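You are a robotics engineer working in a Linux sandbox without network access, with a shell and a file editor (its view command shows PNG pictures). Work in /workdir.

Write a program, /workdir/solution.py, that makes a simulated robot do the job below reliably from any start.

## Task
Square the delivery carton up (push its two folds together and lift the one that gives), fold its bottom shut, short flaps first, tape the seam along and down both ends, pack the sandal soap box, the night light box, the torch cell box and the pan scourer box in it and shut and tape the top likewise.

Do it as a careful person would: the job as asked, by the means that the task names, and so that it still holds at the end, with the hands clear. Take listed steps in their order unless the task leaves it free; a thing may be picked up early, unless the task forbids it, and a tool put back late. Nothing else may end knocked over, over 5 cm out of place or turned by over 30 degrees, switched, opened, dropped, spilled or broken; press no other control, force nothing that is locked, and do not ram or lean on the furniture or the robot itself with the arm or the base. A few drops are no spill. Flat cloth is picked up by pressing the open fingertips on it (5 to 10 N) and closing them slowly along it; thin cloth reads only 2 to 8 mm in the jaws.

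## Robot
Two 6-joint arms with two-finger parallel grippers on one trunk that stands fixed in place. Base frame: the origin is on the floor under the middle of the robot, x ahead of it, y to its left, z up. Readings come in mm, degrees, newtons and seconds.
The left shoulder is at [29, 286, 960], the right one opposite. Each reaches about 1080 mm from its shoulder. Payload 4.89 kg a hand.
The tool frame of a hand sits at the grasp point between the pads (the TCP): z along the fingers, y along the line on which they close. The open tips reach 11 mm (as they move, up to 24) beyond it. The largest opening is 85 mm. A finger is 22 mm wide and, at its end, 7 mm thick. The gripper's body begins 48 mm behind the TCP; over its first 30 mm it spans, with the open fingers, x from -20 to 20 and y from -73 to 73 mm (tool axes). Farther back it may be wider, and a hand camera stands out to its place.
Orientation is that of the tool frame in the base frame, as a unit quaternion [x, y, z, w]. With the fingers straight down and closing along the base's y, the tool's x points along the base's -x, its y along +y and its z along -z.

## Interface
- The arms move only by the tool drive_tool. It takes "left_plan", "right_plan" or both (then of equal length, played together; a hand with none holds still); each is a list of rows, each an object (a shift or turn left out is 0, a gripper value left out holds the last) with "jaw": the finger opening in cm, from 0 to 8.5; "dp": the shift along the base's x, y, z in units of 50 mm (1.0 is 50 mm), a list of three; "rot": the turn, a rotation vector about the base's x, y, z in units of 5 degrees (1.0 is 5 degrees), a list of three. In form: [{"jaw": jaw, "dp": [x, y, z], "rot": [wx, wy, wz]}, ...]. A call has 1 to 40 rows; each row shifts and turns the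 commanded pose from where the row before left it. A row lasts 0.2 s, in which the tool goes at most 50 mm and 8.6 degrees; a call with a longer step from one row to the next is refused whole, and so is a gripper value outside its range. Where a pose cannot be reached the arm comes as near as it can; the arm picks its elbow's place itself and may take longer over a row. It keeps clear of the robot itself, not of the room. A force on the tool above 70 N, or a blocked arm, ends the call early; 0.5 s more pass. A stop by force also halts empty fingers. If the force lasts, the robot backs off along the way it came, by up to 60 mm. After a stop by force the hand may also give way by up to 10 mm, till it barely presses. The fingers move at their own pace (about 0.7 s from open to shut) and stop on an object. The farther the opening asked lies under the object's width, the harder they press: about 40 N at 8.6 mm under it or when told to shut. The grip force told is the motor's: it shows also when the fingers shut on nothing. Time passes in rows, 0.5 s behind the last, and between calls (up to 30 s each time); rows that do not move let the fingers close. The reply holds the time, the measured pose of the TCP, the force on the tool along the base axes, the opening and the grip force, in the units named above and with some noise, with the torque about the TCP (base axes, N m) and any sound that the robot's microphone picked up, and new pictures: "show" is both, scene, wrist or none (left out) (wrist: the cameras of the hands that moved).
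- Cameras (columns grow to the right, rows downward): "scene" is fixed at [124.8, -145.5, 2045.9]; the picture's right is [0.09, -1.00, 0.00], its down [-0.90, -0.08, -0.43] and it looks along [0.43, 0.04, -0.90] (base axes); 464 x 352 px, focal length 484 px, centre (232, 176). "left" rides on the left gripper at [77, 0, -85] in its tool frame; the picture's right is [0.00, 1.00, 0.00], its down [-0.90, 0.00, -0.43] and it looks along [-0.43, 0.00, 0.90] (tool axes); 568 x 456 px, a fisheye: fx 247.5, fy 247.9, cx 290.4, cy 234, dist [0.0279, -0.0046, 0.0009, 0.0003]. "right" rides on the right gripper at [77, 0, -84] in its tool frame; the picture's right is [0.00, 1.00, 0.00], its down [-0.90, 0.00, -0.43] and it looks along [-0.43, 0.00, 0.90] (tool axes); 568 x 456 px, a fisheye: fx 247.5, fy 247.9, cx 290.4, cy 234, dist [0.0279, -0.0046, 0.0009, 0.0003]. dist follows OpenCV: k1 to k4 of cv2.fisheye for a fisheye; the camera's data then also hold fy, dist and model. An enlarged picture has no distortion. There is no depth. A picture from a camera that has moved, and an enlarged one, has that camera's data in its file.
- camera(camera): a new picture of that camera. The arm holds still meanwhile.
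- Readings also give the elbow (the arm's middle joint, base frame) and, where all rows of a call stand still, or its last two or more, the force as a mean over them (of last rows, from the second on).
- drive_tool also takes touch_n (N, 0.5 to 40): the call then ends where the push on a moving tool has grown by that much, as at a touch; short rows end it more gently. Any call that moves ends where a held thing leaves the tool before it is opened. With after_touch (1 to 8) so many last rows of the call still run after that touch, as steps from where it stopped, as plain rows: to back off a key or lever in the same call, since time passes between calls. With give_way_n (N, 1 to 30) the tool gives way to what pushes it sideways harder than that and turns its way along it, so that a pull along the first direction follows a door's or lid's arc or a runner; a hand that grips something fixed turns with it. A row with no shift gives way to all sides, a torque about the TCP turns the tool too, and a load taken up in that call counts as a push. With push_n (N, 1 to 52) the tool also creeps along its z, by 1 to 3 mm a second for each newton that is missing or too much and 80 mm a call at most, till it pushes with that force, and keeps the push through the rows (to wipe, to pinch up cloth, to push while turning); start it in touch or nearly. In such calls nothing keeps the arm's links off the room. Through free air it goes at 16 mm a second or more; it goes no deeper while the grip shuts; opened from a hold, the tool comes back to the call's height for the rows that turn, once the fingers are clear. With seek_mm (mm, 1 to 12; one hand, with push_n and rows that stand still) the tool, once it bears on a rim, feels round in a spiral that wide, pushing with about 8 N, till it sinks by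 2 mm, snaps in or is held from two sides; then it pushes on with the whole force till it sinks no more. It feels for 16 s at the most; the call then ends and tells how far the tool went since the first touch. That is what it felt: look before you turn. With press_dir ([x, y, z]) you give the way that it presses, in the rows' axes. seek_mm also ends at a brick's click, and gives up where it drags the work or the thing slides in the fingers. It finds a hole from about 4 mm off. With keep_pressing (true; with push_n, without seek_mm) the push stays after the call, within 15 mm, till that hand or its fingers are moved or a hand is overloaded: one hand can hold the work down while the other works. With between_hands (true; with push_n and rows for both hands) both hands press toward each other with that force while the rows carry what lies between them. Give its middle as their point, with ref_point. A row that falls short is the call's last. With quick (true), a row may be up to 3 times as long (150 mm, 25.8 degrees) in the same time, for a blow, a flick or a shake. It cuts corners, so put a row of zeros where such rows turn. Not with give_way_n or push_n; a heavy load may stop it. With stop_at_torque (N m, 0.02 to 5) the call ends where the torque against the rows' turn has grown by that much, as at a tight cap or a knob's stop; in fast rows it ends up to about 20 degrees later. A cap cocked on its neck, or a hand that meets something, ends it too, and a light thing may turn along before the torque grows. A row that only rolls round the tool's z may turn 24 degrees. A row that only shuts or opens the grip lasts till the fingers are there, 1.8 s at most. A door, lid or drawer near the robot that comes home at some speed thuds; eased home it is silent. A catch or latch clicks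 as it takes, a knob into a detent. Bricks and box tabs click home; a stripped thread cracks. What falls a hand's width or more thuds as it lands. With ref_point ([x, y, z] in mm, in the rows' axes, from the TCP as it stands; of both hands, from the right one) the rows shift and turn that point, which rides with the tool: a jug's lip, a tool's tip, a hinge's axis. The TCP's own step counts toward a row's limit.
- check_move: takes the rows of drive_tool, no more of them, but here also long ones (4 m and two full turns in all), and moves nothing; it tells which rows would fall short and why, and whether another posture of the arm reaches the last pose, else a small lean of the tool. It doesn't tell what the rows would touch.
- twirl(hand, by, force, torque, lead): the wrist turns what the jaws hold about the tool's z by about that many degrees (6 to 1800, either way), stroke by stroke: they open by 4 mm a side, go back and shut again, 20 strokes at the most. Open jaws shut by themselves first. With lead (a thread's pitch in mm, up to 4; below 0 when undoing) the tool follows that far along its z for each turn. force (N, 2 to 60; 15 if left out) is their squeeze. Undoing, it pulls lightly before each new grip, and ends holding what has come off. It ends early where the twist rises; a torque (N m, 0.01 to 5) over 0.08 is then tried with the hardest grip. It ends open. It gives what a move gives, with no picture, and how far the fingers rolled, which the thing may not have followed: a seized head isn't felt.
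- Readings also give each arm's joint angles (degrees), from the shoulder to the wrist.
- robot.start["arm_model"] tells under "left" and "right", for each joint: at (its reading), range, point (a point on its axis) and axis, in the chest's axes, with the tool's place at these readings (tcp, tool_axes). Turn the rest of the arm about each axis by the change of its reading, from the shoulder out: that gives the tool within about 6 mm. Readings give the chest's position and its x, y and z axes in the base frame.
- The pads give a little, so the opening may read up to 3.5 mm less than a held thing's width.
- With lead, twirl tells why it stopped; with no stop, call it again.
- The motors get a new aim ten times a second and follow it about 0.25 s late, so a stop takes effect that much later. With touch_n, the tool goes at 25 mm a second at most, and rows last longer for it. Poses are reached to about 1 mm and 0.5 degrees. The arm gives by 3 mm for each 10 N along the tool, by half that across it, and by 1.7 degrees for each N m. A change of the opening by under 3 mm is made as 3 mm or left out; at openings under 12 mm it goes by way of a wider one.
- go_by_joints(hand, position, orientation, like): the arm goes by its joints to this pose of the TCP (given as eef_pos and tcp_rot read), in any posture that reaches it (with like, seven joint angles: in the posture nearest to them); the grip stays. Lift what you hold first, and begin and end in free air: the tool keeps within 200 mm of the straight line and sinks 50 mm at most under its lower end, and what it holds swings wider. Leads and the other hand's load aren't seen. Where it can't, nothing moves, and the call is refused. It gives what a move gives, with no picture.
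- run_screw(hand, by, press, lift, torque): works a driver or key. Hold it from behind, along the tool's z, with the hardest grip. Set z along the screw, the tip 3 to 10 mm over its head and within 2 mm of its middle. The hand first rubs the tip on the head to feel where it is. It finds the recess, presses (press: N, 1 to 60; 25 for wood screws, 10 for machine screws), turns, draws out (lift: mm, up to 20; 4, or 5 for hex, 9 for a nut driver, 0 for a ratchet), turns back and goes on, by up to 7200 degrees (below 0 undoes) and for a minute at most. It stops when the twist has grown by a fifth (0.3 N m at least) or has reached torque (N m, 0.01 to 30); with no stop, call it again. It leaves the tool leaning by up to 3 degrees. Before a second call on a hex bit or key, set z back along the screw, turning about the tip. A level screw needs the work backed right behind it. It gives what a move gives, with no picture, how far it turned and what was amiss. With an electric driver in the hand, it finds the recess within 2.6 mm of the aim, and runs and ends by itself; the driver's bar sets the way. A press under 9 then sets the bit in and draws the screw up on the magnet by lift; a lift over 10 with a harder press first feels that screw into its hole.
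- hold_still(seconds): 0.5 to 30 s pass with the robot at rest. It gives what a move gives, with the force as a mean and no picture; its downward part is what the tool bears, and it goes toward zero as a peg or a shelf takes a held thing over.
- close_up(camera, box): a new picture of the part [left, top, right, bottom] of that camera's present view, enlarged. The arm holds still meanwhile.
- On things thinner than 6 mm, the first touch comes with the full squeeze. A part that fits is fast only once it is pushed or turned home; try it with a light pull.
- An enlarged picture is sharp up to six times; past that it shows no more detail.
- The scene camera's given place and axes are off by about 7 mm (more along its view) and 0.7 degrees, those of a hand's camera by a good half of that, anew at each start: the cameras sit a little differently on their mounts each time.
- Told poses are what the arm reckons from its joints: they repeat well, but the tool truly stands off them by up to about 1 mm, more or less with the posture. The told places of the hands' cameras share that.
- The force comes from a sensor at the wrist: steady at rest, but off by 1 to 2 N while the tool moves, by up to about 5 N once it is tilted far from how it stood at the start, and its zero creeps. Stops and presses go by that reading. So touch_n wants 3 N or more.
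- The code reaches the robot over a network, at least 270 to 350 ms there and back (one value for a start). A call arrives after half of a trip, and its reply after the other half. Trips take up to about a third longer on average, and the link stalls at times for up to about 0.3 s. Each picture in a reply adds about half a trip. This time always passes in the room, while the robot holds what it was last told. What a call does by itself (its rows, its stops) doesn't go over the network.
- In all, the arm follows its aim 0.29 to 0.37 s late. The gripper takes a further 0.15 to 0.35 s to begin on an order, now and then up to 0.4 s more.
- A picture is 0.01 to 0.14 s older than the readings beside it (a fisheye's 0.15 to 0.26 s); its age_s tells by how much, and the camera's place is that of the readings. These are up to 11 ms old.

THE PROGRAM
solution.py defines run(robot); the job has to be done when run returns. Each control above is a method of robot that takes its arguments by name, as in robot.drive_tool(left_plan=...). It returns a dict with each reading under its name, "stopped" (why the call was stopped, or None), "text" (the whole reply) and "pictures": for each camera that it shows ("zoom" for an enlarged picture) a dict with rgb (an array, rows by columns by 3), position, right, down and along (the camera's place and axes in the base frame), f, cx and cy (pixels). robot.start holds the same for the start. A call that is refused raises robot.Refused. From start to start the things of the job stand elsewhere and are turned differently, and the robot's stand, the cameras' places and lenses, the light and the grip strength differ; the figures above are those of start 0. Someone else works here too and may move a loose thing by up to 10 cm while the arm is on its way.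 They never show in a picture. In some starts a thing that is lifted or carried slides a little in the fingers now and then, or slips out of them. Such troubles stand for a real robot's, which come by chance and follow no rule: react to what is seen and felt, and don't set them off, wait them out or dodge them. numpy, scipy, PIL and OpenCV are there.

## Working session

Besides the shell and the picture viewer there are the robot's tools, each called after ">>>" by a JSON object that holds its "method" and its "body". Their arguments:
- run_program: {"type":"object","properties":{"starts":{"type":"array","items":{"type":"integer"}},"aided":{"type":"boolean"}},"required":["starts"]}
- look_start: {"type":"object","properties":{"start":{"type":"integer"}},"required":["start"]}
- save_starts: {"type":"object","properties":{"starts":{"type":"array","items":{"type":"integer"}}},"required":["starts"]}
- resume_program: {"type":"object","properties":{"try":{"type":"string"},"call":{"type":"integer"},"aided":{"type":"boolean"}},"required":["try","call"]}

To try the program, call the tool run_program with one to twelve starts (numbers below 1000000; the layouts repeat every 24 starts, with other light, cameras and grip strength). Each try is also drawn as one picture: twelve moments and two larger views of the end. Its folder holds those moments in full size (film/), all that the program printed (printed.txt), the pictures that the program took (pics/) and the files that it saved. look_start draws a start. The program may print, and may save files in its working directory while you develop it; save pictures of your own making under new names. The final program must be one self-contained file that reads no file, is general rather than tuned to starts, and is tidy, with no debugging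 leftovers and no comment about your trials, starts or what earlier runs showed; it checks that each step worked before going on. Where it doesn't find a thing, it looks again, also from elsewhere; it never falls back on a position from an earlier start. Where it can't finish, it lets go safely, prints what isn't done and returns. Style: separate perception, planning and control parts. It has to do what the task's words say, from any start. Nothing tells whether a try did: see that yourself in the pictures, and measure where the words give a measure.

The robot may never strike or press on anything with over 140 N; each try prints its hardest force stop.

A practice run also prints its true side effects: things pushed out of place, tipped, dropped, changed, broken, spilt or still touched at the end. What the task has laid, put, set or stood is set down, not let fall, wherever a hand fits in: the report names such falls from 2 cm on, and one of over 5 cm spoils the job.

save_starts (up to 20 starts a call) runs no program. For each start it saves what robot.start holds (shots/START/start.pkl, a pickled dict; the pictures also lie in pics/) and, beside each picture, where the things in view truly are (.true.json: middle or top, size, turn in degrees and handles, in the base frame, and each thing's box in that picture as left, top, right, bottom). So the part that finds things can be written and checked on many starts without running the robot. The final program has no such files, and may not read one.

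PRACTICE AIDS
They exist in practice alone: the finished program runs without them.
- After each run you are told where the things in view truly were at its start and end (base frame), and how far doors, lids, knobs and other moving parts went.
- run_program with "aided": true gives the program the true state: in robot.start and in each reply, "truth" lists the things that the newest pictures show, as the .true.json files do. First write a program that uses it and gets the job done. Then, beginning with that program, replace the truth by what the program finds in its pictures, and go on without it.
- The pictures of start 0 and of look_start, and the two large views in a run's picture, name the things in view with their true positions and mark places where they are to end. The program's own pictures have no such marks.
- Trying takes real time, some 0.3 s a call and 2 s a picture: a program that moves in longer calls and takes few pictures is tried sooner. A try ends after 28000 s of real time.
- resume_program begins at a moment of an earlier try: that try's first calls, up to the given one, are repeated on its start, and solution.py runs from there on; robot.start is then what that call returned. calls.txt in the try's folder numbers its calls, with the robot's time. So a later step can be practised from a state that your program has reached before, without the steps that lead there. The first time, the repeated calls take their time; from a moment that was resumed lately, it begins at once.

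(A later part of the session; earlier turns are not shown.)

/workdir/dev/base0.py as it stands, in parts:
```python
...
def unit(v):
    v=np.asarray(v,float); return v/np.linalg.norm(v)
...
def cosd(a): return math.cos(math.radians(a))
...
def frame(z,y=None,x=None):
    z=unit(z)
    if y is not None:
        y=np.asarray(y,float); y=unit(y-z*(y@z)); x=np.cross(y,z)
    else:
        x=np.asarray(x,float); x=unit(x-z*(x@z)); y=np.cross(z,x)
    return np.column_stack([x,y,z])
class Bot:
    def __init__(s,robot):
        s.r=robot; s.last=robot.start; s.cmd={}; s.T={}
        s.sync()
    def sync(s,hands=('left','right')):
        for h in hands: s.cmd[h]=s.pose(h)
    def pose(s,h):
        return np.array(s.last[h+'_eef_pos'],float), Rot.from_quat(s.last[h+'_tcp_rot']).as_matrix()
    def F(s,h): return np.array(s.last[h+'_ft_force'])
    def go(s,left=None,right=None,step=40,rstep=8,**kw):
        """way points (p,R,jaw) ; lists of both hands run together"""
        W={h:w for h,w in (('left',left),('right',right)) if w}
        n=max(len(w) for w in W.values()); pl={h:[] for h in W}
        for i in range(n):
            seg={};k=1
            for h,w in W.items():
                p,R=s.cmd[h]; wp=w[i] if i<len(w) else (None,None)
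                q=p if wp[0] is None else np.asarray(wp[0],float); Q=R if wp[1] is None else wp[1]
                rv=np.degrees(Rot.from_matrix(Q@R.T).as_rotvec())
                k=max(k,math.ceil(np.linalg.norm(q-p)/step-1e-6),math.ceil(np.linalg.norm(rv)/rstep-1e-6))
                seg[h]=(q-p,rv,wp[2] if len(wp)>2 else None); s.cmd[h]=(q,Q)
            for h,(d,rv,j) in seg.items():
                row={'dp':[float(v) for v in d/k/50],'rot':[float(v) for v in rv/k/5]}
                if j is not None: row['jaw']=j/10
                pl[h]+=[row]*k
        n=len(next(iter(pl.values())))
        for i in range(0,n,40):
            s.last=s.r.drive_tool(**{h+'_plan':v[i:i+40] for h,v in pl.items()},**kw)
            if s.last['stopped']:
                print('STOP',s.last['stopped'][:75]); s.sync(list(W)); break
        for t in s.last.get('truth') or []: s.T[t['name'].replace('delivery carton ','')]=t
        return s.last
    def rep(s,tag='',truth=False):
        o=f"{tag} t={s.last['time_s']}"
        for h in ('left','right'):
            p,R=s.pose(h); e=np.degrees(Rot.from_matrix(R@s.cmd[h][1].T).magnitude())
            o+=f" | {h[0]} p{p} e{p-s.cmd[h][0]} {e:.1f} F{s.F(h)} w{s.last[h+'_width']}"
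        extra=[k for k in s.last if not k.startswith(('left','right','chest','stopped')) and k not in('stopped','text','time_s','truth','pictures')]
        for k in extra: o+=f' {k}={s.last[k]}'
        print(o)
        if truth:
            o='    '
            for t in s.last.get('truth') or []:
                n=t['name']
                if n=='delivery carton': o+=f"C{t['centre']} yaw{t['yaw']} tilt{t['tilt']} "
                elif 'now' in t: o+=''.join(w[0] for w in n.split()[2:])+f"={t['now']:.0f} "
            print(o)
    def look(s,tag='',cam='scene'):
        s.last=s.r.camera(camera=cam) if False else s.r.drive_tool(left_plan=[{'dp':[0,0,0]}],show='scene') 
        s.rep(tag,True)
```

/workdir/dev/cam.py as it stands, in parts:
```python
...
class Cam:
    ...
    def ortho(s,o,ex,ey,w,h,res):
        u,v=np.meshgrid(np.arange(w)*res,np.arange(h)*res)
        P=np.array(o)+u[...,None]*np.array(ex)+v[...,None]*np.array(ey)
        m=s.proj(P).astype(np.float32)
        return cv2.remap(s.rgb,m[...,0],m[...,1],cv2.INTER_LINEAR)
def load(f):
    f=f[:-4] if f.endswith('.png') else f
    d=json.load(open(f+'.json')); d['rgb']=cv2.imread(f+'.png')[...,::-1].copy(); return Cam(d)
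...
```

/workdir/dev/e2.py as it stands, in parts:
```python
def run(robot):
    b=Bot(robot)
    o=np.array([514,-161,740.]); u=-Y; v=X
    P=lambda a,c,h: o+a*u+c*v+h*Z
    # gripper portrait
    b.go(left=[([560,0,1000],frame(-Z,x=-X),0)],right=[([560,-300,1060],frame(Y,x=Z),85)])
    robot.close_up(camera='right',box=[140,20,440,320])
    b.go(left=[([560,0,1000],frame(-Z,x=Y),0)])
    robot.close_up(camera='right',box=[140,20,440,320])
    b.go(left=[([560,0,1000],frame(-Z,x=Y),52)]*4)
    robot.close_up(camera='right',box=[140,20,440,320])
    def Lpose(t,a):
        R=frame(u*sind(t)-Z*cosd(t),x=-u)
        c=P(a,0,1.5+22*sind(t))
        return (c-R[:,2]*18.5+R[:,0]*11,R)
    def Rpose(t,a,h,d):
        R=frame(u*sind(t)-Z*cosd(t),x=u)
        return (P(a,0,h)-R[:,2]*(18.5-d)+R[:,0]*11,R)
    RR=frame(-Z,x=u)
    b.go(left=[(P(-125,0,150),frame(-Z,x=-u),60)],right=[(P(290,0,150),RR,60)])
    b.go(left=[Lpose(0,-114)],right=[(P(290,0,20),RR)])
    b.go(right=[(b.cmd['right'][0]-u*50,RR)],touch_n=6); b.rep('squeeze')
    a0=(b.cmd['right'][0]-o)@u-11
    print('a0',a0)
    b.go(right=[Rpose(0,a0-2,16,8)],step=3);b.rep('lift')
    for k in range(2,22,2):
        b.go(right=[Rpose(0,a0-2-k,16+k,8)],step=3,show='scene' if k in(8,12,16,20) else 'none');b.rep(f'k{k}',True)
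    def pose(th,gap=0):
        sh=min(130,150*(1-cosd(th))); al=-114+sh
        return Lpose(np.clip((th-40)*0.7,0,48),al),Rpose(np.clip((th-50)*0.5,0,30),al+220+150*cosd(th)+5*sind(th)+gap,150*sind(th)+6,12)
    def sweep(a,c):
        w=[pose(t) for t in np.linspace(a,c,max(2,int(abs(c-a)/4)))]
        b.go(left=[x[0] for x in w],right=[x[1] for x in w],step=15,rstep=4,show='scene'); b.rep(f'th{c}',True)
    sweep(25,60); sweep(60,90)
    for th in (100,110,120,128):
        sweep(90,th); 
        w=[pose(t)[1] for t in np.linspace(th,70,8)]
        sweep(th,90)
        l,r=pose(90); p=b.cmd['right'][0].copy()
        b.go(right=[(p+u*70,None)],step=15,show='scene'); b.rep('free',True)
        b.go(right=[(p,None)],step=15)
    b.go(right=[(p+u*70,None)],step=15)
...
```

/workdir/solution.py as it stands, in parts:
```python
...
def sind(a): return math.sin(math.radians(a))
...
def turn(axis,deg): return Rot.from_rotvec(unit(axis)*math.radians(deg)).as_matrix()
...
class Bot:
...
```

View /workdir/tmp/m.png

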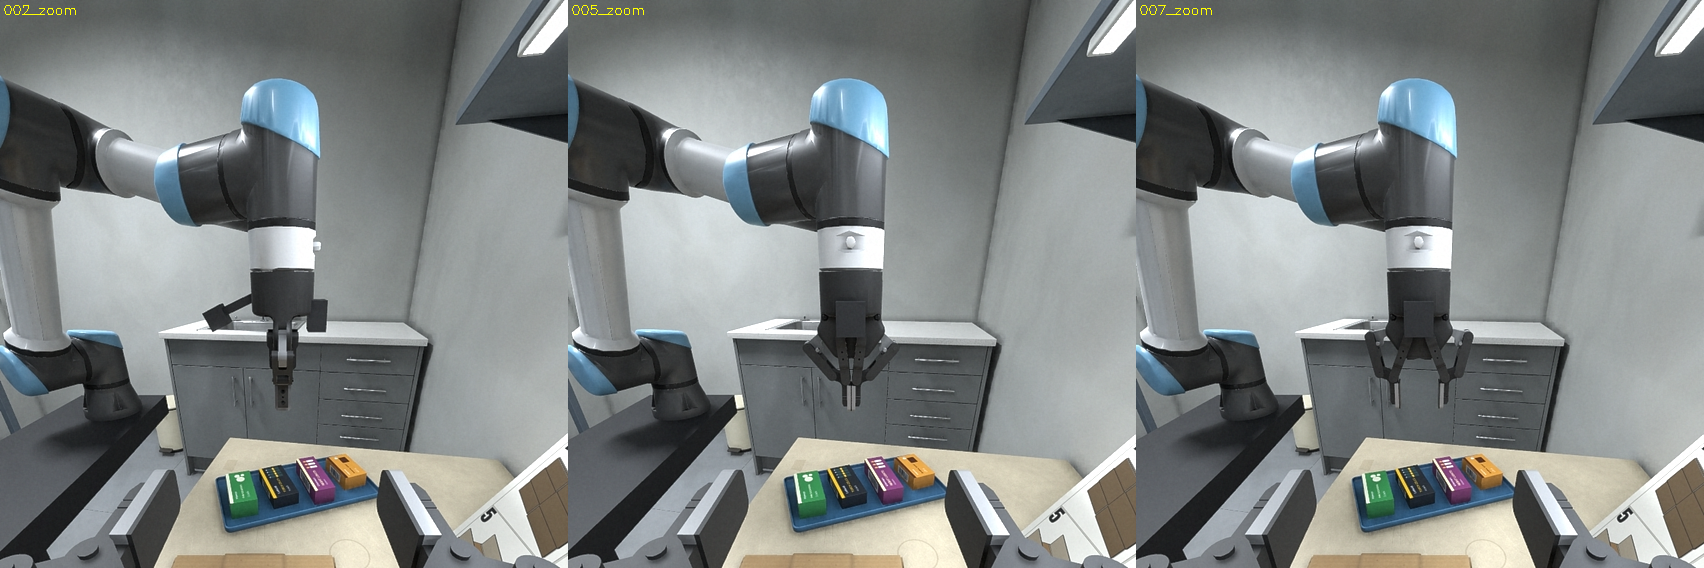

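```bash
cd /workdir; head -3 runs/008_start1/printed.txt | cut -c1-250; cat > tmp/a.py <<'EOF'
import sys; sys.path.insert(0,'dev')
from cam import *
P='runs/008_start1/pics/'
ims=[]
for k in ['002','005','007']:
    c=load(P+k+'_zoom')
    im=c.ortho([560-150,0,1000+330],[1,0,0],[0,0,-1],560,740,0.5).copy()
    for x in range(0,560,50): cv2.line(im,(x,0),(x,740),(255,0,0) if x==300 else (0,120,0),1); cv2.putText(im,str(x//2-150),(x+2,12),0,0.35,(255,255,0))
    for y in range(10,740,50): cv2.line(im,(0,y),(560,y),(0,120,0),1); cv2.putText(im,str(330-y//2),(2,y-2),0,0.4,(255,255,0))
    ims.append(im)
cv2.imwrite('tmp/m.png',np.hstack(ims)[...,::-1])
EOF
python3 tmp/a.py
```

```text
squeeze t=17.8 | l p[534.2 -20.  807.3] e[20.2 16.  47.3] 0.2 F[ 0.  -0.1  0. ] w60.9 | r p[ 533.6 -377.4  841.4] e[19.6 23.6 81.4] 87.0 F[-0.6 -0.1  0.8] w60.5
a0 229.0
lift t=19.4 | l p[534.3 -20.  807.3] e[20.3 16.  47.3] 0.2 F[-0.1 -0.1 -0.2] w60.9 | r p[ 532.5 -376.5  847.9] e[18.5 22.5 81.4] 87.4 F[-0.6  0.3 -0.2] w60.5
```

View /workdir/tmp/m.png

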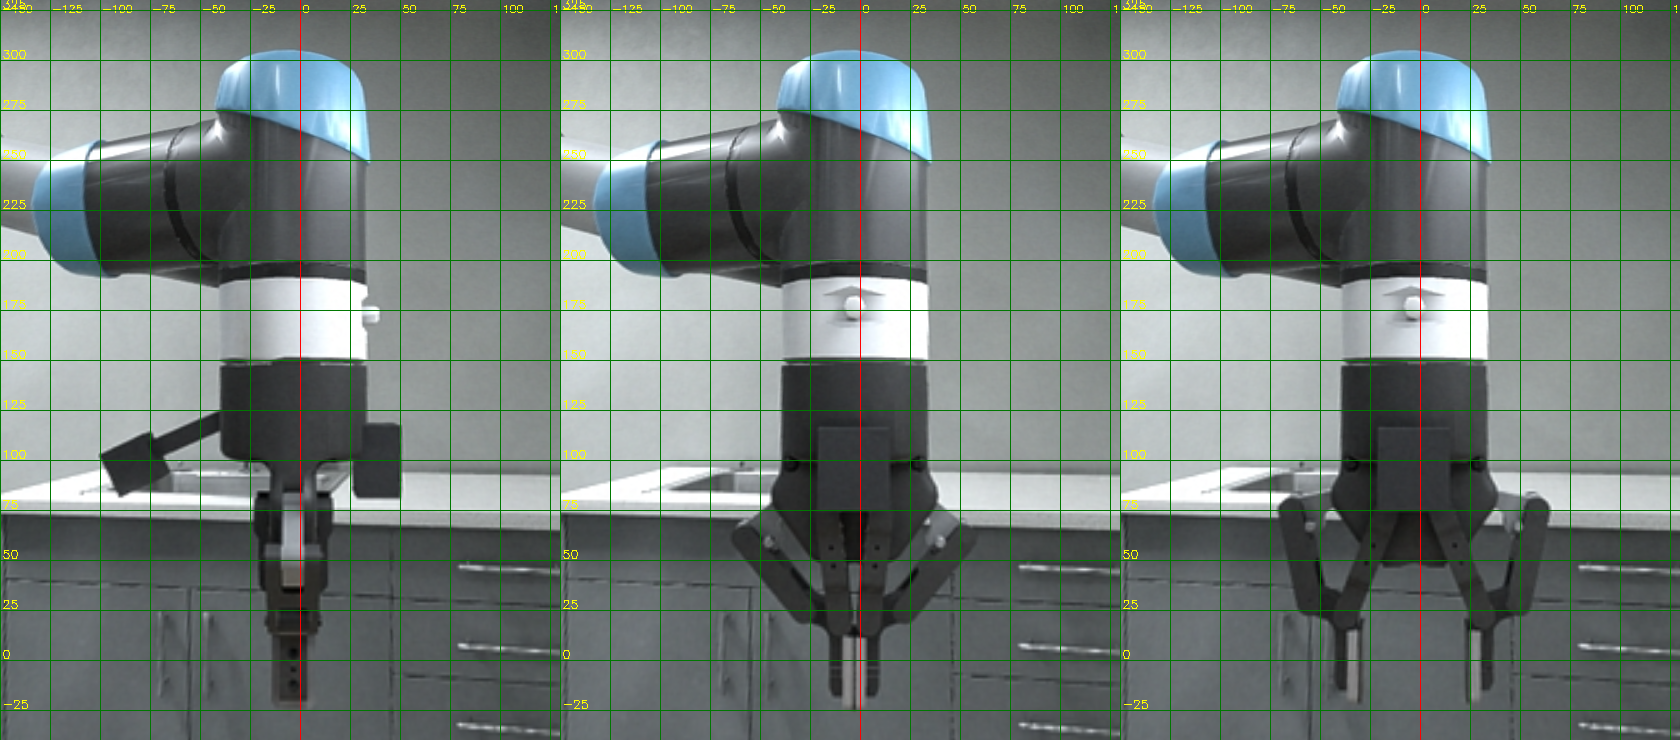

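```bash
cd /workdir
cat > dev/kin.py <<'EOF'
class Arm:
    """Kinematics of one arm from the robot's own model."""
    def __init__(s,m,chest,axes):
        k=[i for i in range(7) if np.linalg.norm(m['axis'][i])>0.5]; s.k=k
        A=np.array(axes,float).T; c=np.array(chest,float)
        s.q0=np.array(m['at'])[k]; s.lim=np.array(m['range'])[k]
        s.pt=np.array(m['point'])[k]@A.T+c; s.ax=np.array([unit(a) for a in np.array(m['axis'])[k]@A.T])
        s.tcp=A@np.array(m['tcp'])+c; s.R0=Rot.from_matrix(A@np.array(m['tool_axes']).T).as_matrix()
        s.K=[np.array([[0,-a[2],a[1]],[a[2],0,-a[0]],[-a[1],a[0],0]]) for a in s.ax]; s.K2=[K@K for K in s.K]
    def fk(s,q):
        R=np.eye(3); t=np.zeros(3); P=[];A=[]
        for i,a in enumerate(np.radians(q-s.q0)):
            P.append(R@s.pt[i]+t); A.append(R@s.ax[i])
            Ri=np.eye(3)+math.sin(a)*s.K[i]+(1-math.cos(a))*s.K2[i]
            R=R@Ri; t=P[-1]-R@s.pt[i]
        return R@s.tcp+t,R@s.R0,np.array(P),np.array(A)
    def ik(s,p,R,q):
        q=np.array(q,float)
        for _ in range(25):
            p1,R1,P,A=s.fk(q)
            e=np.r_[(p-p1)/300,Rot.from_matrix(R@R1.T).as_rotvec()]
            if np.abs(e).max()<5e-4: return q
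            J=np.vstack([np.cross(A,p1-P).T/300,A.T])
            d=J.T@np.linalg.solve(J@J.T+1e-4*np.eye(6),e)
            q+=np.degrees(d*min(1,0.5/np.abs(d).max()))
        return None
    def follow(s,q,poses,step=40,rstep=10):
        p,R=s.fk(np.array(q,float))[:2]; out=[]
        for w in poses:
            rv=Rot.from_matrix(w[1]@R.T).as_rotvec()
            n=max(1,math.ceil(np.linalg.norm(w[0]-p)/step),math.ceil(np.degrees(np.linalg.norm(rv))/rstep))
            for i in range(1,n+1):
                q=s.ik(p+(w[0]-p)*i/n,Rot.from_rotvec(rv*i/n).as_matrix()@R,q)
                if q is None: return out,False
                out.append(q)
            p,R=np.array(w[0],float),w[1]
        return out,True
def arms(start):
    return {h:Arm(start['arm_model'][h],start['chest position'],start['chest axes']) for h in('left','right')}
EOF
cat > tmp/a.py <<'EOF'
exec(open('dev/base0.py').read()); exec(open('dev/kin.py').read())
st=pickle.load(open('shots/1/start.pkl','rb')); A=arms(st)
a=A['right']; print(a.lim.tolist())
print(a.fk(np.array([-32.9, 17.7, 108.2, 104.0, 104.0, -30.3]))[0],'expect 480.2, -602.2, 880.3')
qs,ok=a.follow(a.q0,[(np.array([560,-300,1060.]),frame(Y,x=Z)),(np.array([514,-451,890.]),frame(-Z,x=-Y))])
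print(ok); print(np.array(qs)[::2])
EOF
python3 tmp/a.py
```

```text
[[-170.0, 170.0], [-95.0, 112.0], [2.0, 164.0], [-66.0, 273.0], [-170.0, 170.0], [-175.0, 175.0]]
[ 479.9 -602.5  879.9] expect 480.2, -602.2, 880.3
True
[[ -7.2  16.6  87.3  97.7  84.7  -1.7]
 [-11.4  19.3  82.5  83.2  73.8   3.6]
 [-15.7  21.3  81.   71.   63.    6.8]
 [-19.8  22.3  83.   60.3  52.6   8.2]
 [-23.7  22.4  87.8  49.7  42.6   7.6]
 [-27.2  21.9  94.5  37.5  33.2   3.8]
 [-31.3  18.4 104.1  33.6  24.3   8. ]
 [-36.    9.1 117.7  51.1  15.8  34.5]
 [-39.5  -1.4 136.6 104.7  12.   92.3]
 [-40.8   0.1 147.4 158.5  19.6 146.4]
 [-39.1  -2.1 149.6 172.6  33.5 173.9]
 [-34.5  -5.4 148.1 171.   49.6 193.4]
 [-28.8  -6.1 143.7 162.9  65.3 210.3]
 [-24.1  -3.6 137.2 151.1  78.1 226.3]
 [-21.5   1.4 129.4 137.3  87.  241.6]]
```

```bash
cd /workdir; python3 - <<'EOF'
s=open('dev/base0.py').read()
s=s.replace("        for t in s.last.get('truth') or []: s.T","""        for h in W:
            p,R=s.pose(h)
            if np.linalg.norm(p-s.cmd[h][0])>20 or Rot.from_matrix(R@s.cmd[h][1].T).magnitude()>0.15:
                print('DEVIATION',h,s.last['text']); raise SystemExit
        for t in s.last.get('truth') or []: s.T""")
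s=s.replace("raise SystemExit","raise Done")
s=s.replace("class Bot:","class Done(Exception): pass\nclass Bot:")
s=s.replace("""o+=f" | {h[0]} p{p} e{p-s.cmd[h][0]} {e:.1f} F{s.F(h)} w{s.last[h+'_width']}\"""","""o+=f" | {h[0]} {np.round(p).astype(int).tolist()} F{s.F(h).tolist()} w{s.last[h+'_width']:.0f}".replace(', ',',')""")
s=s.replace("elif 'now' in t: o+=","elif 'now' in t and abs(t['now'])>0.6 and not n.endswith(('back wall',)): o+=")
open('dev/base0.py','w').write(s)
s=open('dev/e2.py').read()
a=s.index("    # gripper portrait"); c=s.index("    def Lpose")
s=s[:a]+s[c:]
open('dev/e2.py','w').write(s)
EOF
cat > dev/tail0.py <<'EOF'
_run=run
def run(robot):
    try: _run(robot)
    except Done: print('ABORTED')
    print('.\n'*1500)
EOF
cat > dev/mk.sh <<'EOF'
#!/bin/bash
cd /workdir; cat dev/base0.py dev/kin.py "$@" dev/tail0.py > solution.py
EOF
cat > dev/last.sh <<'EOF'
#!/bin/bash
d=$(ls -d /workdir/runs/* | tail -1); echo $d; grep -v '^[. ]*$' $d/printed.txt | head -${1:-100} | cut -c1-${2:-220}
EOF
sed -i "s/print('.\\\\n'\*1500)/print(' '*3000+'.')/" dev/tail0.py; cat dev/tail0.py; chmod +x dev/mk.sh; dev/mk.sh dev/e2.py
```

```text
_run=run
def run(robot):
    try: _run(robot)
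    except Done: print('ABORTED')
    print(' '*3000+'.')
```

>>> {"method": "run_program", "body": {"starts": [1], "aided": true}}

```text
start 1: the program ran to its end; ended at 100 s after 37 calls; force stops 0; side effects: none; picture: runs/009_start1/film.png
truly, at the start (base frame, mm): delivery carton middle [514.0, -161.0, 742.0], turned -90.0 degrees; sandal soap box middle [696.0, 161.0, 760.0], turned 111.0 degrees; delivery carton inside top [469.0, -161.0, 818.0], turned -90.0 degrees; night light box middle [624.0, 129.0, 762.0], turned 106.0 degrees; torch cell box middle [547.0, 112.0, 758.0], turned 110.0 degrees; pan scourer box middle [476.0, 80.0, 763.0], turned 105.0 degrees; picking tray middle [586.0, 121.0, 747.0], turned 108.0 degrees; delivery carton back top flap middle [602.0, -311.0, 751.0], turned to 0.0 degrees (shut 90.0, open 0.0); carton leaflet middle [856.0, -277.0, 873.0], turned -94.0 degrees; delivery carton back wall middle [514.0, -311.0, 751.0], turned to 178.0 degrees (shut 90.0, open 0.0); delivery carton front top flap middle [603.0, -161.0, 742.0], turned to 0.0 degrees (shut 90.0, open 0.0); delivery carton left top flap middle [599.0, -126.0, 748.0], turned to 0.0 degrees (shut 90.0, open 0.0); delivery carton back bottom flap middle [425.0, -311.0, 751.0], turned to 0.0 degrees (shut 90.0, open 0.0); delivery carton left wall middle [514.0, -126.0, 748.0], turned to 2.0 degrees (shut 90.0, open 0.0); red tape gun middle [490.0, -603.0, 769.0], turned 25.0 degrees; delivery carton front bottom flap middle [425.0, -161.0, 742.0], turned to 0.0 degrees (shut 90.0, open 0.0)
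truly, at the end (base frame, mm): delivery carton middle [514.0, -287.0, 742.0], turned -90.0 degrees; sandal soap box middle [696.0, 161.0, 760.0], turned 111.0 degrees; delivery carton inside top [469.0, -287.0, 818.0], turned -90.0 degrees; night light box middle [624.0, 129.0, 762.0], turned 106.0 degrees; torch cell box middle [547.0, 112.0, 758.0], turned 110.0 degrees; pan scourer box middle [476.0, 80.0, 763.0], turned 105.0 degrees; delivery carton left wall middle [514.0, -233.0, 794.0], turned to 40.4 degrees (shut 90.0, open 0.0); delivery carton back wall middle [514.0, -401.0, 843.0], turned to 139.6 degrees (shut 90.0, open 0.0); delivery carton right wall middle [514.0, -455.0, 791.0], turned to 40.4 degrees (shut 90.0, open 0.0); delivery carton left top flap middle [598.0, -232.0, 794.0], turned to 0.0 degrees (shut 90.0, open 0.0); delivery carton left bottom flap middle [429.0, -233.0, 794.0], turned to -0.0 degrees (shut 90.0, open 0.0); delivery carton back bottom flap middle [425.0, -401.0, 843.0], turned to -0.0 degrees (shut 90.0, open 0.0); delivery carton back top flap middle [603.0, -401.0, 843.0], turned to -0.0 degrees (shut 90.0, open 0.0); delivery carton right bottom flap middle [429.0, -455.0, 791.0], turned to -0.0 degrees (shut 90.0, open 0.0); delivery carton right top flap middle [599.0, -455.0, 791.0], turned to -0.0 degrees (shut 90.0, open 0.0); delivery carton front top flap middle [602.0, -287.0, 742.0], turned to 0.1 degrees (shut 90.0, open 0.0)
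truly, parts that move: delivery carton back top flap turns from 90 (shut) to 0 (open) degrees: 0 at the start, 0 to 0 on the way, -0 at the end; delivery carton back wall turns from 90 (shut) to 0 (open) degrees: 178 at the start, 77.9 to 178 on the way, 139.6 at the end; delivery carton front top flap turns from 90 (shut) to 0 (open) degrees: 0 at the start, 0 to 0.1 on the way, 0.1 at the end; delivery carton left top flap turns from 90 (shut) to 0 (open) degrees: 0 at the start, 0 to 0 on the way, 0 at the end; delivery carton back bottom flap turns from 90 (shut) to 0 (open) degrees: 0 at the start, 0 to 0 on the way, -0 at the end; delivery carton left wall turns from 90 (shut) to 0 (open) degrees: 2 at the start, 2 to 102.1 on the way, 40.4 at the end; delivery carton front bottom flap turns from 90 (shut) to 0 (open) degrees: 0 at the start, 0 to 0 on the way, 0 at the end; delivery carton left bottom flap turns from 90 (shut) to 0 (open) degrees: 0 at the start, 0 to 0 on the way, -0 at the end
                                                                                                                                                                                                                                                                                                                                                                                                                                                                                                                                                                                                                                                                                                                                                                                                                                                                                                                                                                                                                                                                                                                                                                                                                                                                                                                                                                                                                                     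                                                                                                                                                                                                                                                                                                                                                                                                                                                                                                                                                                                                                                                                                                                                                                                                                                                                                                                                                                                                                                                                                                                                                             .
```

```bash
cd /workdir; dev/last.sh
```

```text
/workdir/runs/009_start1
STOP stopped in row 2 (right hand): the force on the tool changed by as much as 
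squeeze t=7.6 | l [515,-34,760] F[0.4,1.9,0.1] w60 | r [514,-426,760] F[0.0,-1.3,-0.1] w60
a0 253.7
lift t=9.2 | l [515,-33,760] F[0.0,4.4,0.4] w60 | r [514,-425,766] F[0.5,-3.6,-0.1] w60
k2 t=10.3 | l [515,-33,760] F[-0.1,6.8,0.8] w60 | r [514,-424,769] F[0.3,-6.6,-0.2] w60
    C[514.0, -154.0, 745.0] yaw-90.0 tilt1 lw=2 
k4 t=11.5 | l [515,-32,760] F[0.2,9.5,1.2] w60 | r [514,-423,771] F[0.0,-10.0,-0.2] w60
    C[514.0, -153.0, 745.0] yaw-90.0 tilt2 lw=2 
k6 t=12.7 | l [515,-31,760] F[-0.3,11.7,1.9] w60 | r [514,-422,772] F[-0.2,-12.6,-0.5] w60
    C[514.0, -152.0, 746.0] yaw-90.0 tilt2 lw=2 
k8 t=13.9 | l [515,-30,760] F[0.3,14.6,1.9] w60 | r [514,-421,775] F[-0.4,-15.9,0.2] w60
    C[514.0, -151.0, 746.0] yaw-90.0 tilt2 lw=2 
k10 t=15.2 | l [515,-29,760] F[-0.1,17.4,2.2] w60 | r [514,-420,777] F[0.1,-19.1,0.5] w60
    C[514.0, -150.0, 747.0] yaw-90.0 tilt3 lw=2 
k12 t=16.4 | l [515,-28,760] F[-0.6,20.2,3.3] w60 | r [514,-419,780] F[0.0,-22.6,0.6] w60
    C[514.0, -149.0, 748.0] yaw-90.0 tilt3 lw=2 
k14 t=17.7 | l [515,-28,760] F[0.1,22.7,3.3] w60 | r [515,-418,782] F[0.3,-26.1,1.4] w60
    C[515.0, -148.0, 748.0] yaw-90.0 tilt3 lw=2 
k16 t=18.9 | l [515,-27,760] F[-0.9,25.2,3.9] w60 | r [515,-416,784] F[0.0,-28.3,1.5] w60
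    C[515.0, -147.0, 749.0] yaw-90.0 tilt4 lw=2 
k18 t=20.3 | l [515,-26,760] F[-0.7,28.7,5.0] w60 | r [514,-415,786] F[-0.1,-31.7,2.4] w60
    C[515.0, -146.0, 750.0] yaw-90.0 tilt4 lw=2 
k20 t=21.4 | l [515,-25,760] F[-0.1,31.0,5.4] w60 | r [514,-414,788] F[0.0,-35.6,2.4] w60
    C[515.0, -145.0, 750.0] yaw-90.0 tilt4 lw=2 
th60 t=24.6 | l [515,-105,761] F[0.9,3.3,-2.0] w60 | r [514,-433,884] F[0.4,-2.1,0.1] w60
    C[514.0, -231.0, 744.0] yaw-90.0 tilt1 lw=59 
th90 t=27.2 | l [515,-156,762] F[2.2,2.3,-1.9] w60 | r [514,-411,906] F[1.0,-2.5,-0.1] w60
    C[514.0, -285.0, 748.0] yaw-90.0 tilt3 lw=92 
th100 t=28.9 | l [515,-155,762] F[2.5,1.7,-1.5] w60 | r [514,-384,905] F[1.5,-1.1,1.7] w60
    C[514.0, -285.0, 749.0] yaw-90.0 tilt4 lw=102 
th90 t=30.7 | l [515,-156,762] F[2.3,1.6,-0.9] w60 | r [514,-411,905] F[1.9,-1.4,-0.3] w60
    C[514.0, -286.0, 749.0] yaw-90.0 tilt3 lw=92 
free t=32.8 | l [515,-156,762] F[2.1,1.0,-0.5] w60 | r [514,-481,906] F[0.9,0.3,0.4] w60
    C[514.0, -286.0, 746.0] yaw-90.0 tilt2 lw=42 
th110 t=37.0 | l [514,-154,761] F[3.2,1.2,0.3] w60 | r [514,-357,898] F[1.3,0.5,0.0] w60
    C[514.0, -287.0, 742.0] yaw-90.0 tilt0 lw=40 
th90 t=39.3 | l [515,-156,763] F[1.7,1.1,-0.5] w60 | r [514,-411,906] F[1.4,0.8,-0.2] w60
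    C[514.0, -287.0, 742.0] yaw-90.0 tilt0 lw=40 
free t=41.4 | l [515,-156,763] F[1.9,0.9,-0.4] w60 | r [514,-481,906] F[1.2,0.5,0.1] w60
    C[514.0, -287.0, 742.0] yaw-90.0 tilt0 lw=40 
th120 t=46.0 | l [514,-154,762] F[3.2,1.1,-0.2] w60 | r [514,-333,886] F[2.1,0.2,0.0] w60
    C[514.0, -287.0, 742.0] yaw-90.0 tilt0 lw=40 
th90 t=48.6 | l [515,-156,763] F[2.1,0.3,-0.3] w60 | r [514,-410,906] F[1.1,0.8,0.0] w60
    C[514.0, -287.0, 742.0] yaw-90.0 tilt0 lw=40 
free t=51.0 | l [514,-156,763] F[2.2,1.0,-0.2] w60 | r [513,-480,906] F[1.1,0.9,0.1] w60
    C[514.0, -287.0, 742.0] yaw-90.0 tilt0 lw=40 
th128 t=56.0 | l [514,-154,761] F[3.4,1.3,0.1] w60 | r [514,-315,875] F[2.0,0.0,0.9] w60
    C[514.0, -287.0, 742.0] yaw-90.0 tilt0 lw=40 
th90 t=59.0 | l [514,-156,762] F[2.0,0.6,-0.1] w60 | r [514,-411,906] F[1.6,-0.3,-0.4] w60
    C[514.0, -287.0, 742.0] yaw-90.0 tilt0 lw=40 
free t=61.1 | l [514,-156,762] F[2.4,0.8,-0.4] w60 | r [514,-480,905] F[0.4,1.2,0.3] w60
    C[514.0, -287.0, 742.0] yaw-90.0 tilt0 lw=40 
wait t=82.4 | l [514,-156,762] F[2.4,1.1,-0.4] w60 | r [514,-480,906] F[0.8,0.2,0.2] w60
    C[514.0, -287.0, 742.0] yaw-90.0 tilt0 lw=40 
wait t=99.6 | l [514,-156,762] F[2.6,1.0,-0.5] w60 | r [514,-480,906] F[0.7,0.5,0.3] w60
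    C[514.0, -287.0, 742.0] yaw-90.0 tilt0 lw=40 
```

```bash
cd /workdir; cat > dev/tail0.py <<'EOF'
_run=run
_log=None
def print(*a):
    global _log
    if _log is None: _log=open('log.txt','w')
    _log.write(' '.join(str(x) for x in a)+'\n'); _log.flush()
def run(robot):
    try: _run(robot)
    except Done: print('ABORTED')
EOF
cat > dev/last.sh <<'EOF'
#!/bin/bash
d=$(ls -d /workdir/runs/* | tail -1); echo $d; cat $(find $d -name log.txt) | head -${1:-100} | cut -c1-${2:-220}
EOF
python3 - <<'EOF'
s=open('dev/e2.py').read()
a=s.index("    b.go(right=[Rpose(0,a0-2,16,8)]"); c=s.index("    def pose")
s=s[:a]+"""    b.go(right=[Rpose(0,a0-2,16,8),Rpose(0,a0-22,36,8)],step=3,show='scene');b.rep('lift',True)
"""+s[c:]
a=s.index("    sweep(25,60)")
s=s[:a]+"""    sweep(25,60); sweep(60,90); sweep(90,20); sweep(20,90)
    robot.hold_still(seconds=30); sweep(90,20)
    for th in (110,128):
        sweep(20,th); sweep(th,20)
    sweep(20,128); robot.hold_still(seconds=30); sweep(128,20)
    robot.hold_still(seconds=30); b.look('wait')
"""
s=s.replace("sh=min(130,150*(1-cosd(th))); al=-114+sh","sh=min(110,max(st['m'],150*(1-cosd(th)))); st['m']=sh; al=-114+sh").replace("    def pose(","    st={'m':0}\n    def pose(")
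open('dev/e2.py','w').write(s)
EOF
dev/mk.sh dev/e2.py
```

```text
(no output)
```

>>> {"method": "run_program", "body": {"starts": [1], "aided": true}}

```text
start 1: the program ran to its end; ended at 163 s after 19 calls; force stops 0; side effects: none; picture: runs/010_start1/film.png
truly, at the start (base frame, mm): delivery carton middle [514.0, -161.0, 742.0], turned -90.0 degrees; sandal soap box middle [696.0, 161.0, 760.0], turned 111.0 degrees; delivery carton inside top [469.0, -161.0, 818.0], turned -90.0 degrees; night light box middle [624.0, 129.0, 762.0], turned 106.0 degrees; torch cell box middle [547.0, 112.0, 758.0], turned 110.0 degrees; pan scourer box middle [476.0, 80.0, 763.0], turned 105.0 degrees; picking tray middle [586.0, 121.0, 747.0], turned 108.0 degrees; delivery carton back top flap middle [602.0, -311.0, 751.0], turned to 0.0 degrees (shut 90.0, open 0.0); carton leaflet middle [856.0, -277.0, 873.0], turned -94.0 degrees; delivery carton back wall middle [514.0, -311.0, 751.0], turned to 178.0 degrees (shut 90.0, open 0.0); delivery carton front top flap middle [603.0, -161.0, 742.0], turned to 0.0 degrees (shut 90.0, open 0.0); delivery carton left top flap middle [599.0, -126.0, 748.0], turned to 0.0 degrees (shut 90.0, open 0.0); delivery carton back bottom flap middle [425.0, -311.0, 751.0], turned to 0.0 degrees (shut 90.0, open 0.0); delivery carton left wall middle [514.0, -126.0, 748.0], turned to 2.0 degrees (shut 90.0, open 0.0); red tape gun middle [490.0, -603.0, 769.0], turned 25.0 degrees; delivery carton front bottom flap middle [425.0, -161.0, 742.0], turned to 0.0 degrees (shut 90.0, open 0.0)
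truly, at the end (base frame, mm): delivery carton middle [513.0, -268.0, 742.0], turned -90.0 degrees; sandal soap box middle [696.0, 162.0, 760.0], turned 111.0 degrees; delivery carton inside top [469.0, -269.0, 818.0], turned -90.0 degrees; night light box middle [625.0, 130.0, 762.0], turned 106.0 degrees; torch cell box middle [548.0, 113.0, 758.0], turned 110.0 degrees; pan scourer box middle [476.0, 81.0, 763.0], turned 105.0 degrees; delivery carton left wall middle [513.0, -193.0, 810.0], turned to 61.2 degrees (shut 90.0, open 0.0); red tape gun middle [490.0, -620.0, 769.0], turned 25.0 degrees; delivery carton left top flap middle [598.0, -193.0, 810.0], turned to 0.0 degrees (shut 90.0, open 0.0); delivery carton left bottom flap middle [428.0, -193.0, 810.0], turned to 0.0 degrees (shut 90.0, open 0.0); delivery carton right wall middle [514.0, -416.0, 809.0], turned to 61.2 degrees (shut 90.0, open 0.0); delivery carton right bottom flap middle [429.0, -416.0, 808.0], turned to -0.0 degrees (shut 90.0, open 0.0); delivery carton right top flap middle [599.0, -416.0, 808.0], turned to -0.0 degrees (shut 90.0, open 0.0); delivery carton front top flap middle [602.0, -268.0, 742.0], turned to 0.3 degrees (shut 90.0, open 0.0); delivery carton front bottom flap middle [425.0, -269.0, 742.0], turned to 0.1 degrees (shut 90.0, open 0.0); delivery carton back wall middle [514.0, -341.0, 877.0], turned to 118.8 degrees (shut 90.0, open 0.0)
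truly, parts that move: delivery carton back top flap turns from 90 (shut) to 0 (open) degrees: 0 at the start, 0 to 0 on the way, 0 at the end; delivery carton back wall turns from 90 (shut) to 0 (open) degrees: 178 at the start, 45 to 178 on the way, 118.8 at the end; delivery carton front top flap turns from 90 (shut) to 0 (open) degrees: 0 at the start, 0 to 0.3 on the way, 0.3 at the end; delivery carton left top flap turns from 90 (shut) to 0 (open) degrees: 0 at the start, 0 to 0 on the way, 0 at the end; delivery carton back bottom flap turns from 90 (shut) to 0 (open) degrees: 0 at the start, 0 to 0 on the way, 0 at the end; delivery carton left wall turns from 90 (shut) to 0 (open) degrees: 2 at the start, 2 to 135 on the way, 61.2 at the end; delivery carton front bottom flap turns from 90 (shut) to 0 (open) degrees: 0 at the start, 0 to 0.1 on the way, 0.1 at the end; delivery carton left bottom flap turns from 90 (shut) to 0 (open) degrees: 0 at the start, 0 to 0 on the way, 0 at the end
```

```bash
cd /workdir; dev/last.sh
```

```text
/workdir/runs/010_start1
STOP stopped in row 2 (right hand): the force on the tool changed by as much as 
squeeze t=7.6 | l [515,-34,760] F[0.4,1.9,0.1] w60 | r [514,-426,760] F[0.0,-1.3,-0.1] w60
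a0 253.7
lift t=11.2 | l [515,-26,760] F[0.1,28.0,3.7] w60 | r [514,-413,789] F[0.6,-30.2,3.9] w60
    C[515.0, -146.0, 742.0] yaw-90.0 tilt0 lw=13 
th60 t=14.3 | l [515,-105,761] F[1.1,3.8,-1.9] w60 | r [514,-433,883] F[0.0,-2.6,1.3] w60
    C[514.0, -231.0, 744.0] yaw-90.0 tilt1 lw=59 
th90 t=16.9 | l [515,-135,762] F[1.9,2.4,-1.7] w60 | r [514,-391,906] F[1.2,-0.8,0.3] w60
    C[514.0, -265.0, 749.0] yaw-90.0 tilt4 lw=91 
th20 t=21.5 | l [514,-144,760] F[0.0,0.5,0.1] w60 | r [515,-532,807] F[1.6,-0.6,8.2] w62
    C[514.0, -267.0, 742.0] yaw-90.0 tilt0 lw=35 
th90 t=26.1 | l [515,-135,762] F[2.0,1.7,-1.5] w60 | r [514,-390,906] F[1.7,-1.4,1.2] w60
    C[514.0, -267.0, 747.0] yaw-90.0 tilt3 lw=92 
th20 t=61.5 | l [515,-144,759] F[0.0,0.4,-0.1] w60 | r [514,-532,804] F[0.5,0.0,0.4] w60
    C[514.0, -268.0, 742.0] yaw-90.0 tilt0 lw=43 
th110 t=67.0 | l [515,-134,761] F[3.3,2.0,-1.4] w60 | r [514,-337,898] F[0.7,-1.3,0.6] w60
    C[514.0, -268.0, 749.0] yaw-90.0 tilt4 lw=113 
th20 t=72.7 | l [515,-145,760] F[0.3,0.4,0.0] w60 | r [514,-531,804] F[0.6,0.4,0.9] w60
    C[514.0, -269.0, 742.0] yaw-90.0 tilt0 lw=54 
th128 t=79.2 | l [516,-129,762] F[4.2,16.3,-3.5] w60 | r [515,-301,881] F[-0.9,-24.0,18.2] w60
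    C[515.0, -283.0, 753.0] yaw-90.0 tilt6 lw=135 rw=135 
th20 t=85.8 | l [514,-144,759] F[-0.1,-0.1,0.0] w60 | r [514,-532,804] F[-0.3,-0.2,0.3] w60
    C[514.0, -284.0, 742.0] yaw-90.0 tilt0 lw=74 
th128 t=92.6 | l [515,-130,761] F[2.9,15.4,-5.1] w60 | r [515,-301,882] F[-0.6,-21.2,18.7] w60
    C[515.0, -286.0, 752.0] yaw-90.0 tilt5 lw=135 rw=135 
th20 t=130.0 | l [514,-144,759] F[-0.1,-0.1,0.3] w60 | r [514,-531,804] F[0.4,0.3,0.3] w60
    C[513.0, -268.0, 742.0] yaw-90.0 tilt0 lw=61 
wait t=162.2 | l [514,-144,759] F[0.0,0.1,-0.2] w60 | r [514,-531,804] F[0.4,0.6,0.4] w60
    C[513.0, -268.0, 742.0] yaw-90.0 tilt0 lw=61 
```

```bash
cd /workdir
cat > dev/e3.py <<'EOF'
S=math.sqrt(.5)
GRIP_P=np.array([40,0,3.]); GRIP_R=frame([S,0,-S],x=[S,0,S]); ROLLER=np.array([234,-35,-1.5])
def gunpose(c,m,lean):
    """roller centre c, travel direction m, lean (deg, handle ahead)"""
    gx=-Z*cosd(lean)-m*sind(lean); gz=np.cross(Z,m); G=np.column_stack([gx,np.cross(gz,gx),gz])
    return c+G@(GRIP_P-ROLLER),G@GRIP_R
def run(robot):
    b=Bot(robot)
    G=turn(Z,25); g=np.array([412,-658,769.])
    p=g+G@GRIP_P; R=G@GRIP_R
    D=lambda az: frame(-Z,x=[cosd(az),sind(az),0])
    b.go(right=[(p+Z*200,D(100)),(p+Z*150,D(25),45),(p+Z*80,R)],left=[([514,-60,900],frame([0,-0.5,-0.87],x=-Y),85)])
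    b.go(right=[(p,R)],left=[([514,-90,775],None)],step=15); b.rep('at')
    b.go(left=[([514,-90,740],None)],touch_n=4); b.go(left=[(b.cmd['left'][0]-Z*4,None)])
    b.go(right=[(None,None,0)]*5,show='wrist'); b.rep('grip')
    b.go(right=[(p+Z*100,R)],step=15,show='wrist'); b.rep('lift')
    q=np.array([520,-520,1100.])
    b.go(right=[(q,R),(q,D(25)),(q,D(150)),(q,D(270))]); 
    m=-X
    b.go(right=[gunpose(np.array([600,-330,800.]),m,0)],show='wrist'); b.rep('ready')
    b.go(right=[gunpose(np.array([600,-330,750.]),m,0)],touch_n=4); b.rep('touch')
    c=b.cmd['right'][0]-gunpose(np.zeros(3),m,0)[0]; print(c)
    c=c-Z*2
    b.go(right=[gunpose(c,m,0)]); b.rep('press'); robot.camera(camera='left')
    for k in range(4):
        c=c+m*30
        b.go(right=[gunpose(c,m,0)],step=6); b.rep('roll'); print(b.last['right_moment'])
    robot.camera(camera='left'); robot.camera(camera='right')
    for a in (15,25,35,40):
        b.go(right=[gunpose(c,m,a)],rstep=2); b.rep(f'lean{a}'); print(b.last['right_moment'])
    for k in range(4):
        c=c+Z*3+m*2
        b.go(right=[gunpose(c,m,45+5*k)],step=6,rstep=2); b.rep('up'); print(b.last['right_moment'])
        robot.camera(camera='left')
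    c=c+Z*30+m*20
    b.go(right=[gunpose(c,m,60)],step=6,show='both'); b.rep('away');robot.camera(camera='left')
    print(b.last['truth'])
EOF
dev/mk.sh dev/e3.py
```

```text
(no output)
```

>>> {"method": "run_program", "body": {"starts": [1], "aided": true}}

```text
start 1: the program ran to its end; ended at 54 s after 23 calls; force stops 0; side effects: delivery box left is still touched; tape gun is still touched; picture: runs/011_start1/film.png
truly, at the start (base frame, mm): delivery carton middle [514.0, -161.0, 742.0], turned -90.0 degrees; sandal soap box middle [696.0, 161.0, 760.0], turned 111.0 degrees; delivery carton inside top [469.0, -161.0, 818.0], turned -90.0 degrees; night light box middle [624.0, 129.0, 762.0], turned 106.0 degrees; torch cell box middle [547.0, 112.0, 758.0], turned 110.0 degrees; pan scourer box middle [476.0, 80.0, 763.0], turned 105.0 degrees; picking tray middle [586.0, 121.0, 747.0], turned 108.0 degrees; delivery carton back top flap middle [602.0, -311.0, 751.0], turned to 0.0 degrees (shut 90.0, open 0.0); carton leaflet middle [856.0, -277.0, 873.0], turned -94.0 degrees; delivery carton back wall middle [514.0, -311.0, 751.0], turned to 178.0 degrees (shut 90.0, open 0.0); delivery carton front top flap middle [603.0, -161.0, 742.0], turned to 0.0 degrees (shut 90.0, open 0.0); delivery carton left top flap middle [599.0, -126.0, 748.0], turned to 0.0 degrees (shut 90.0, open 0.0); delivery carton back bottom flap middle [425.0, -311.0, 751.0], turned to 0.0 degrees (shut 90.0, open 0.0); delivery carton left wall middle [514.0, -126.0, 748.0], turned to 2.0 degrees (shut 90.0, open 0.0); red tape gun middle [490.0, -603.0, 769.0], turned 25.0 degrees; delivery carton front bottom flap middle [425.0, -161.0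, 742.0], turned to 0.0 degrees (shut 90.0, open 0.0)
truly, at the end (base frame, mm): sandal soap box middle [696.0, 161.0, 760.0], turned 111.0 degrees; delivery carton inside top [470.0, -161.0, 819.0], turned -90.0 degrees; night light box middle [624.0, 129.0, 762.0], turned 106.0 degrees; pan scourer box middle [476.0, 80.0, 763.0], turned 105.0 degrees; delivery carton left wall middle [514.0, -126.0, 748.0], turned to 2.0 degrees (shut 90.0, open 0.0); red tape gun middle [436.0, -329.0, 906.0], turned 0.0 degrees; delivery carton left top flap middle [599.0, -126.0, 748.0], turned to 0.0 degrees (shut 90.0, open 0.0); delivery carton left bottom flap middle [429.0, -125.0, 748.0], turned to 0.0 degrees (shut 90.0, open 0.0); delivery carton front top flap middle [603.0, -161.0, 742.0], turned to 0.0 degrees (shut 90.0, open 0.0); delivery carton front bottom flap middle [425.0, -161.0, 742.0], turned to 0.0 degrees (shut 90.0, open 0.0); delivery carton back bottom flap middle [425.0, -310.0, 751.0], turned to 0.0 degrees (shut 90.0, open 0.0); delivery carton right bottom flap middle [429.0, -346.0, 744.0], turned to -0.0 degrees (shut 90.0, open 0.0); delivery carton back wall middle [514.0, -311.0, 751.0], turned to 178.0 degrees (shut 90.0, open 0.0); picking tray middle [586.0, 121.0, 747.0], turned 108.0 degrees; delivery carton right wall middle [514.0, -346.0, 744.0], turned to 2.0 degrees (shut 90.0, open 0.0); delivery carton back top flap middle [603.0, -311.0, 751.0], turned to 0.5 degrees (shut 90.0, open 0.0)
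truly, parts that move: delivery carton back top flap turns from 90 (shut) to 0 (open) degrees: 0 at the start, 0 to 0.5 on the way, 0.5 at the end; delivery carton back wall turns from 90 (shut) to 0 (open) degrees: 178 at the start, 178 to 178 on the way, 178 at the end; delivery carton front top flap turns from 90 (shut) to 0 (open) degrees: 0 at the start, 0 to 0 on the way, 0 at the end; delivery carton left top flap turns from 90 (shut) to 0 (open) degrees: 0 at the start, 0 to 0 on the way, 0 at the end; delivery carton back bottom flap turns from 90 (shut) to 0 (open) degrees: 0 at the start, 0 to 0 on the way, 0 at the end; delivery carton left wall turns from 90 (shut) to 0 (open) degrees: 2 at the start, 2 to 2 on the way, 2 at the end; delivery carton front bottom flap turns from 90 (shut) to 0 (open) degrees: 0 at the start, 0 to 0 on the way, 0 at the end; delivery carton left bottom flap turns from 90 (shut) to 0 (open) degrees: 0 at the start, 0 to 0 on the way, 0 at the end
```

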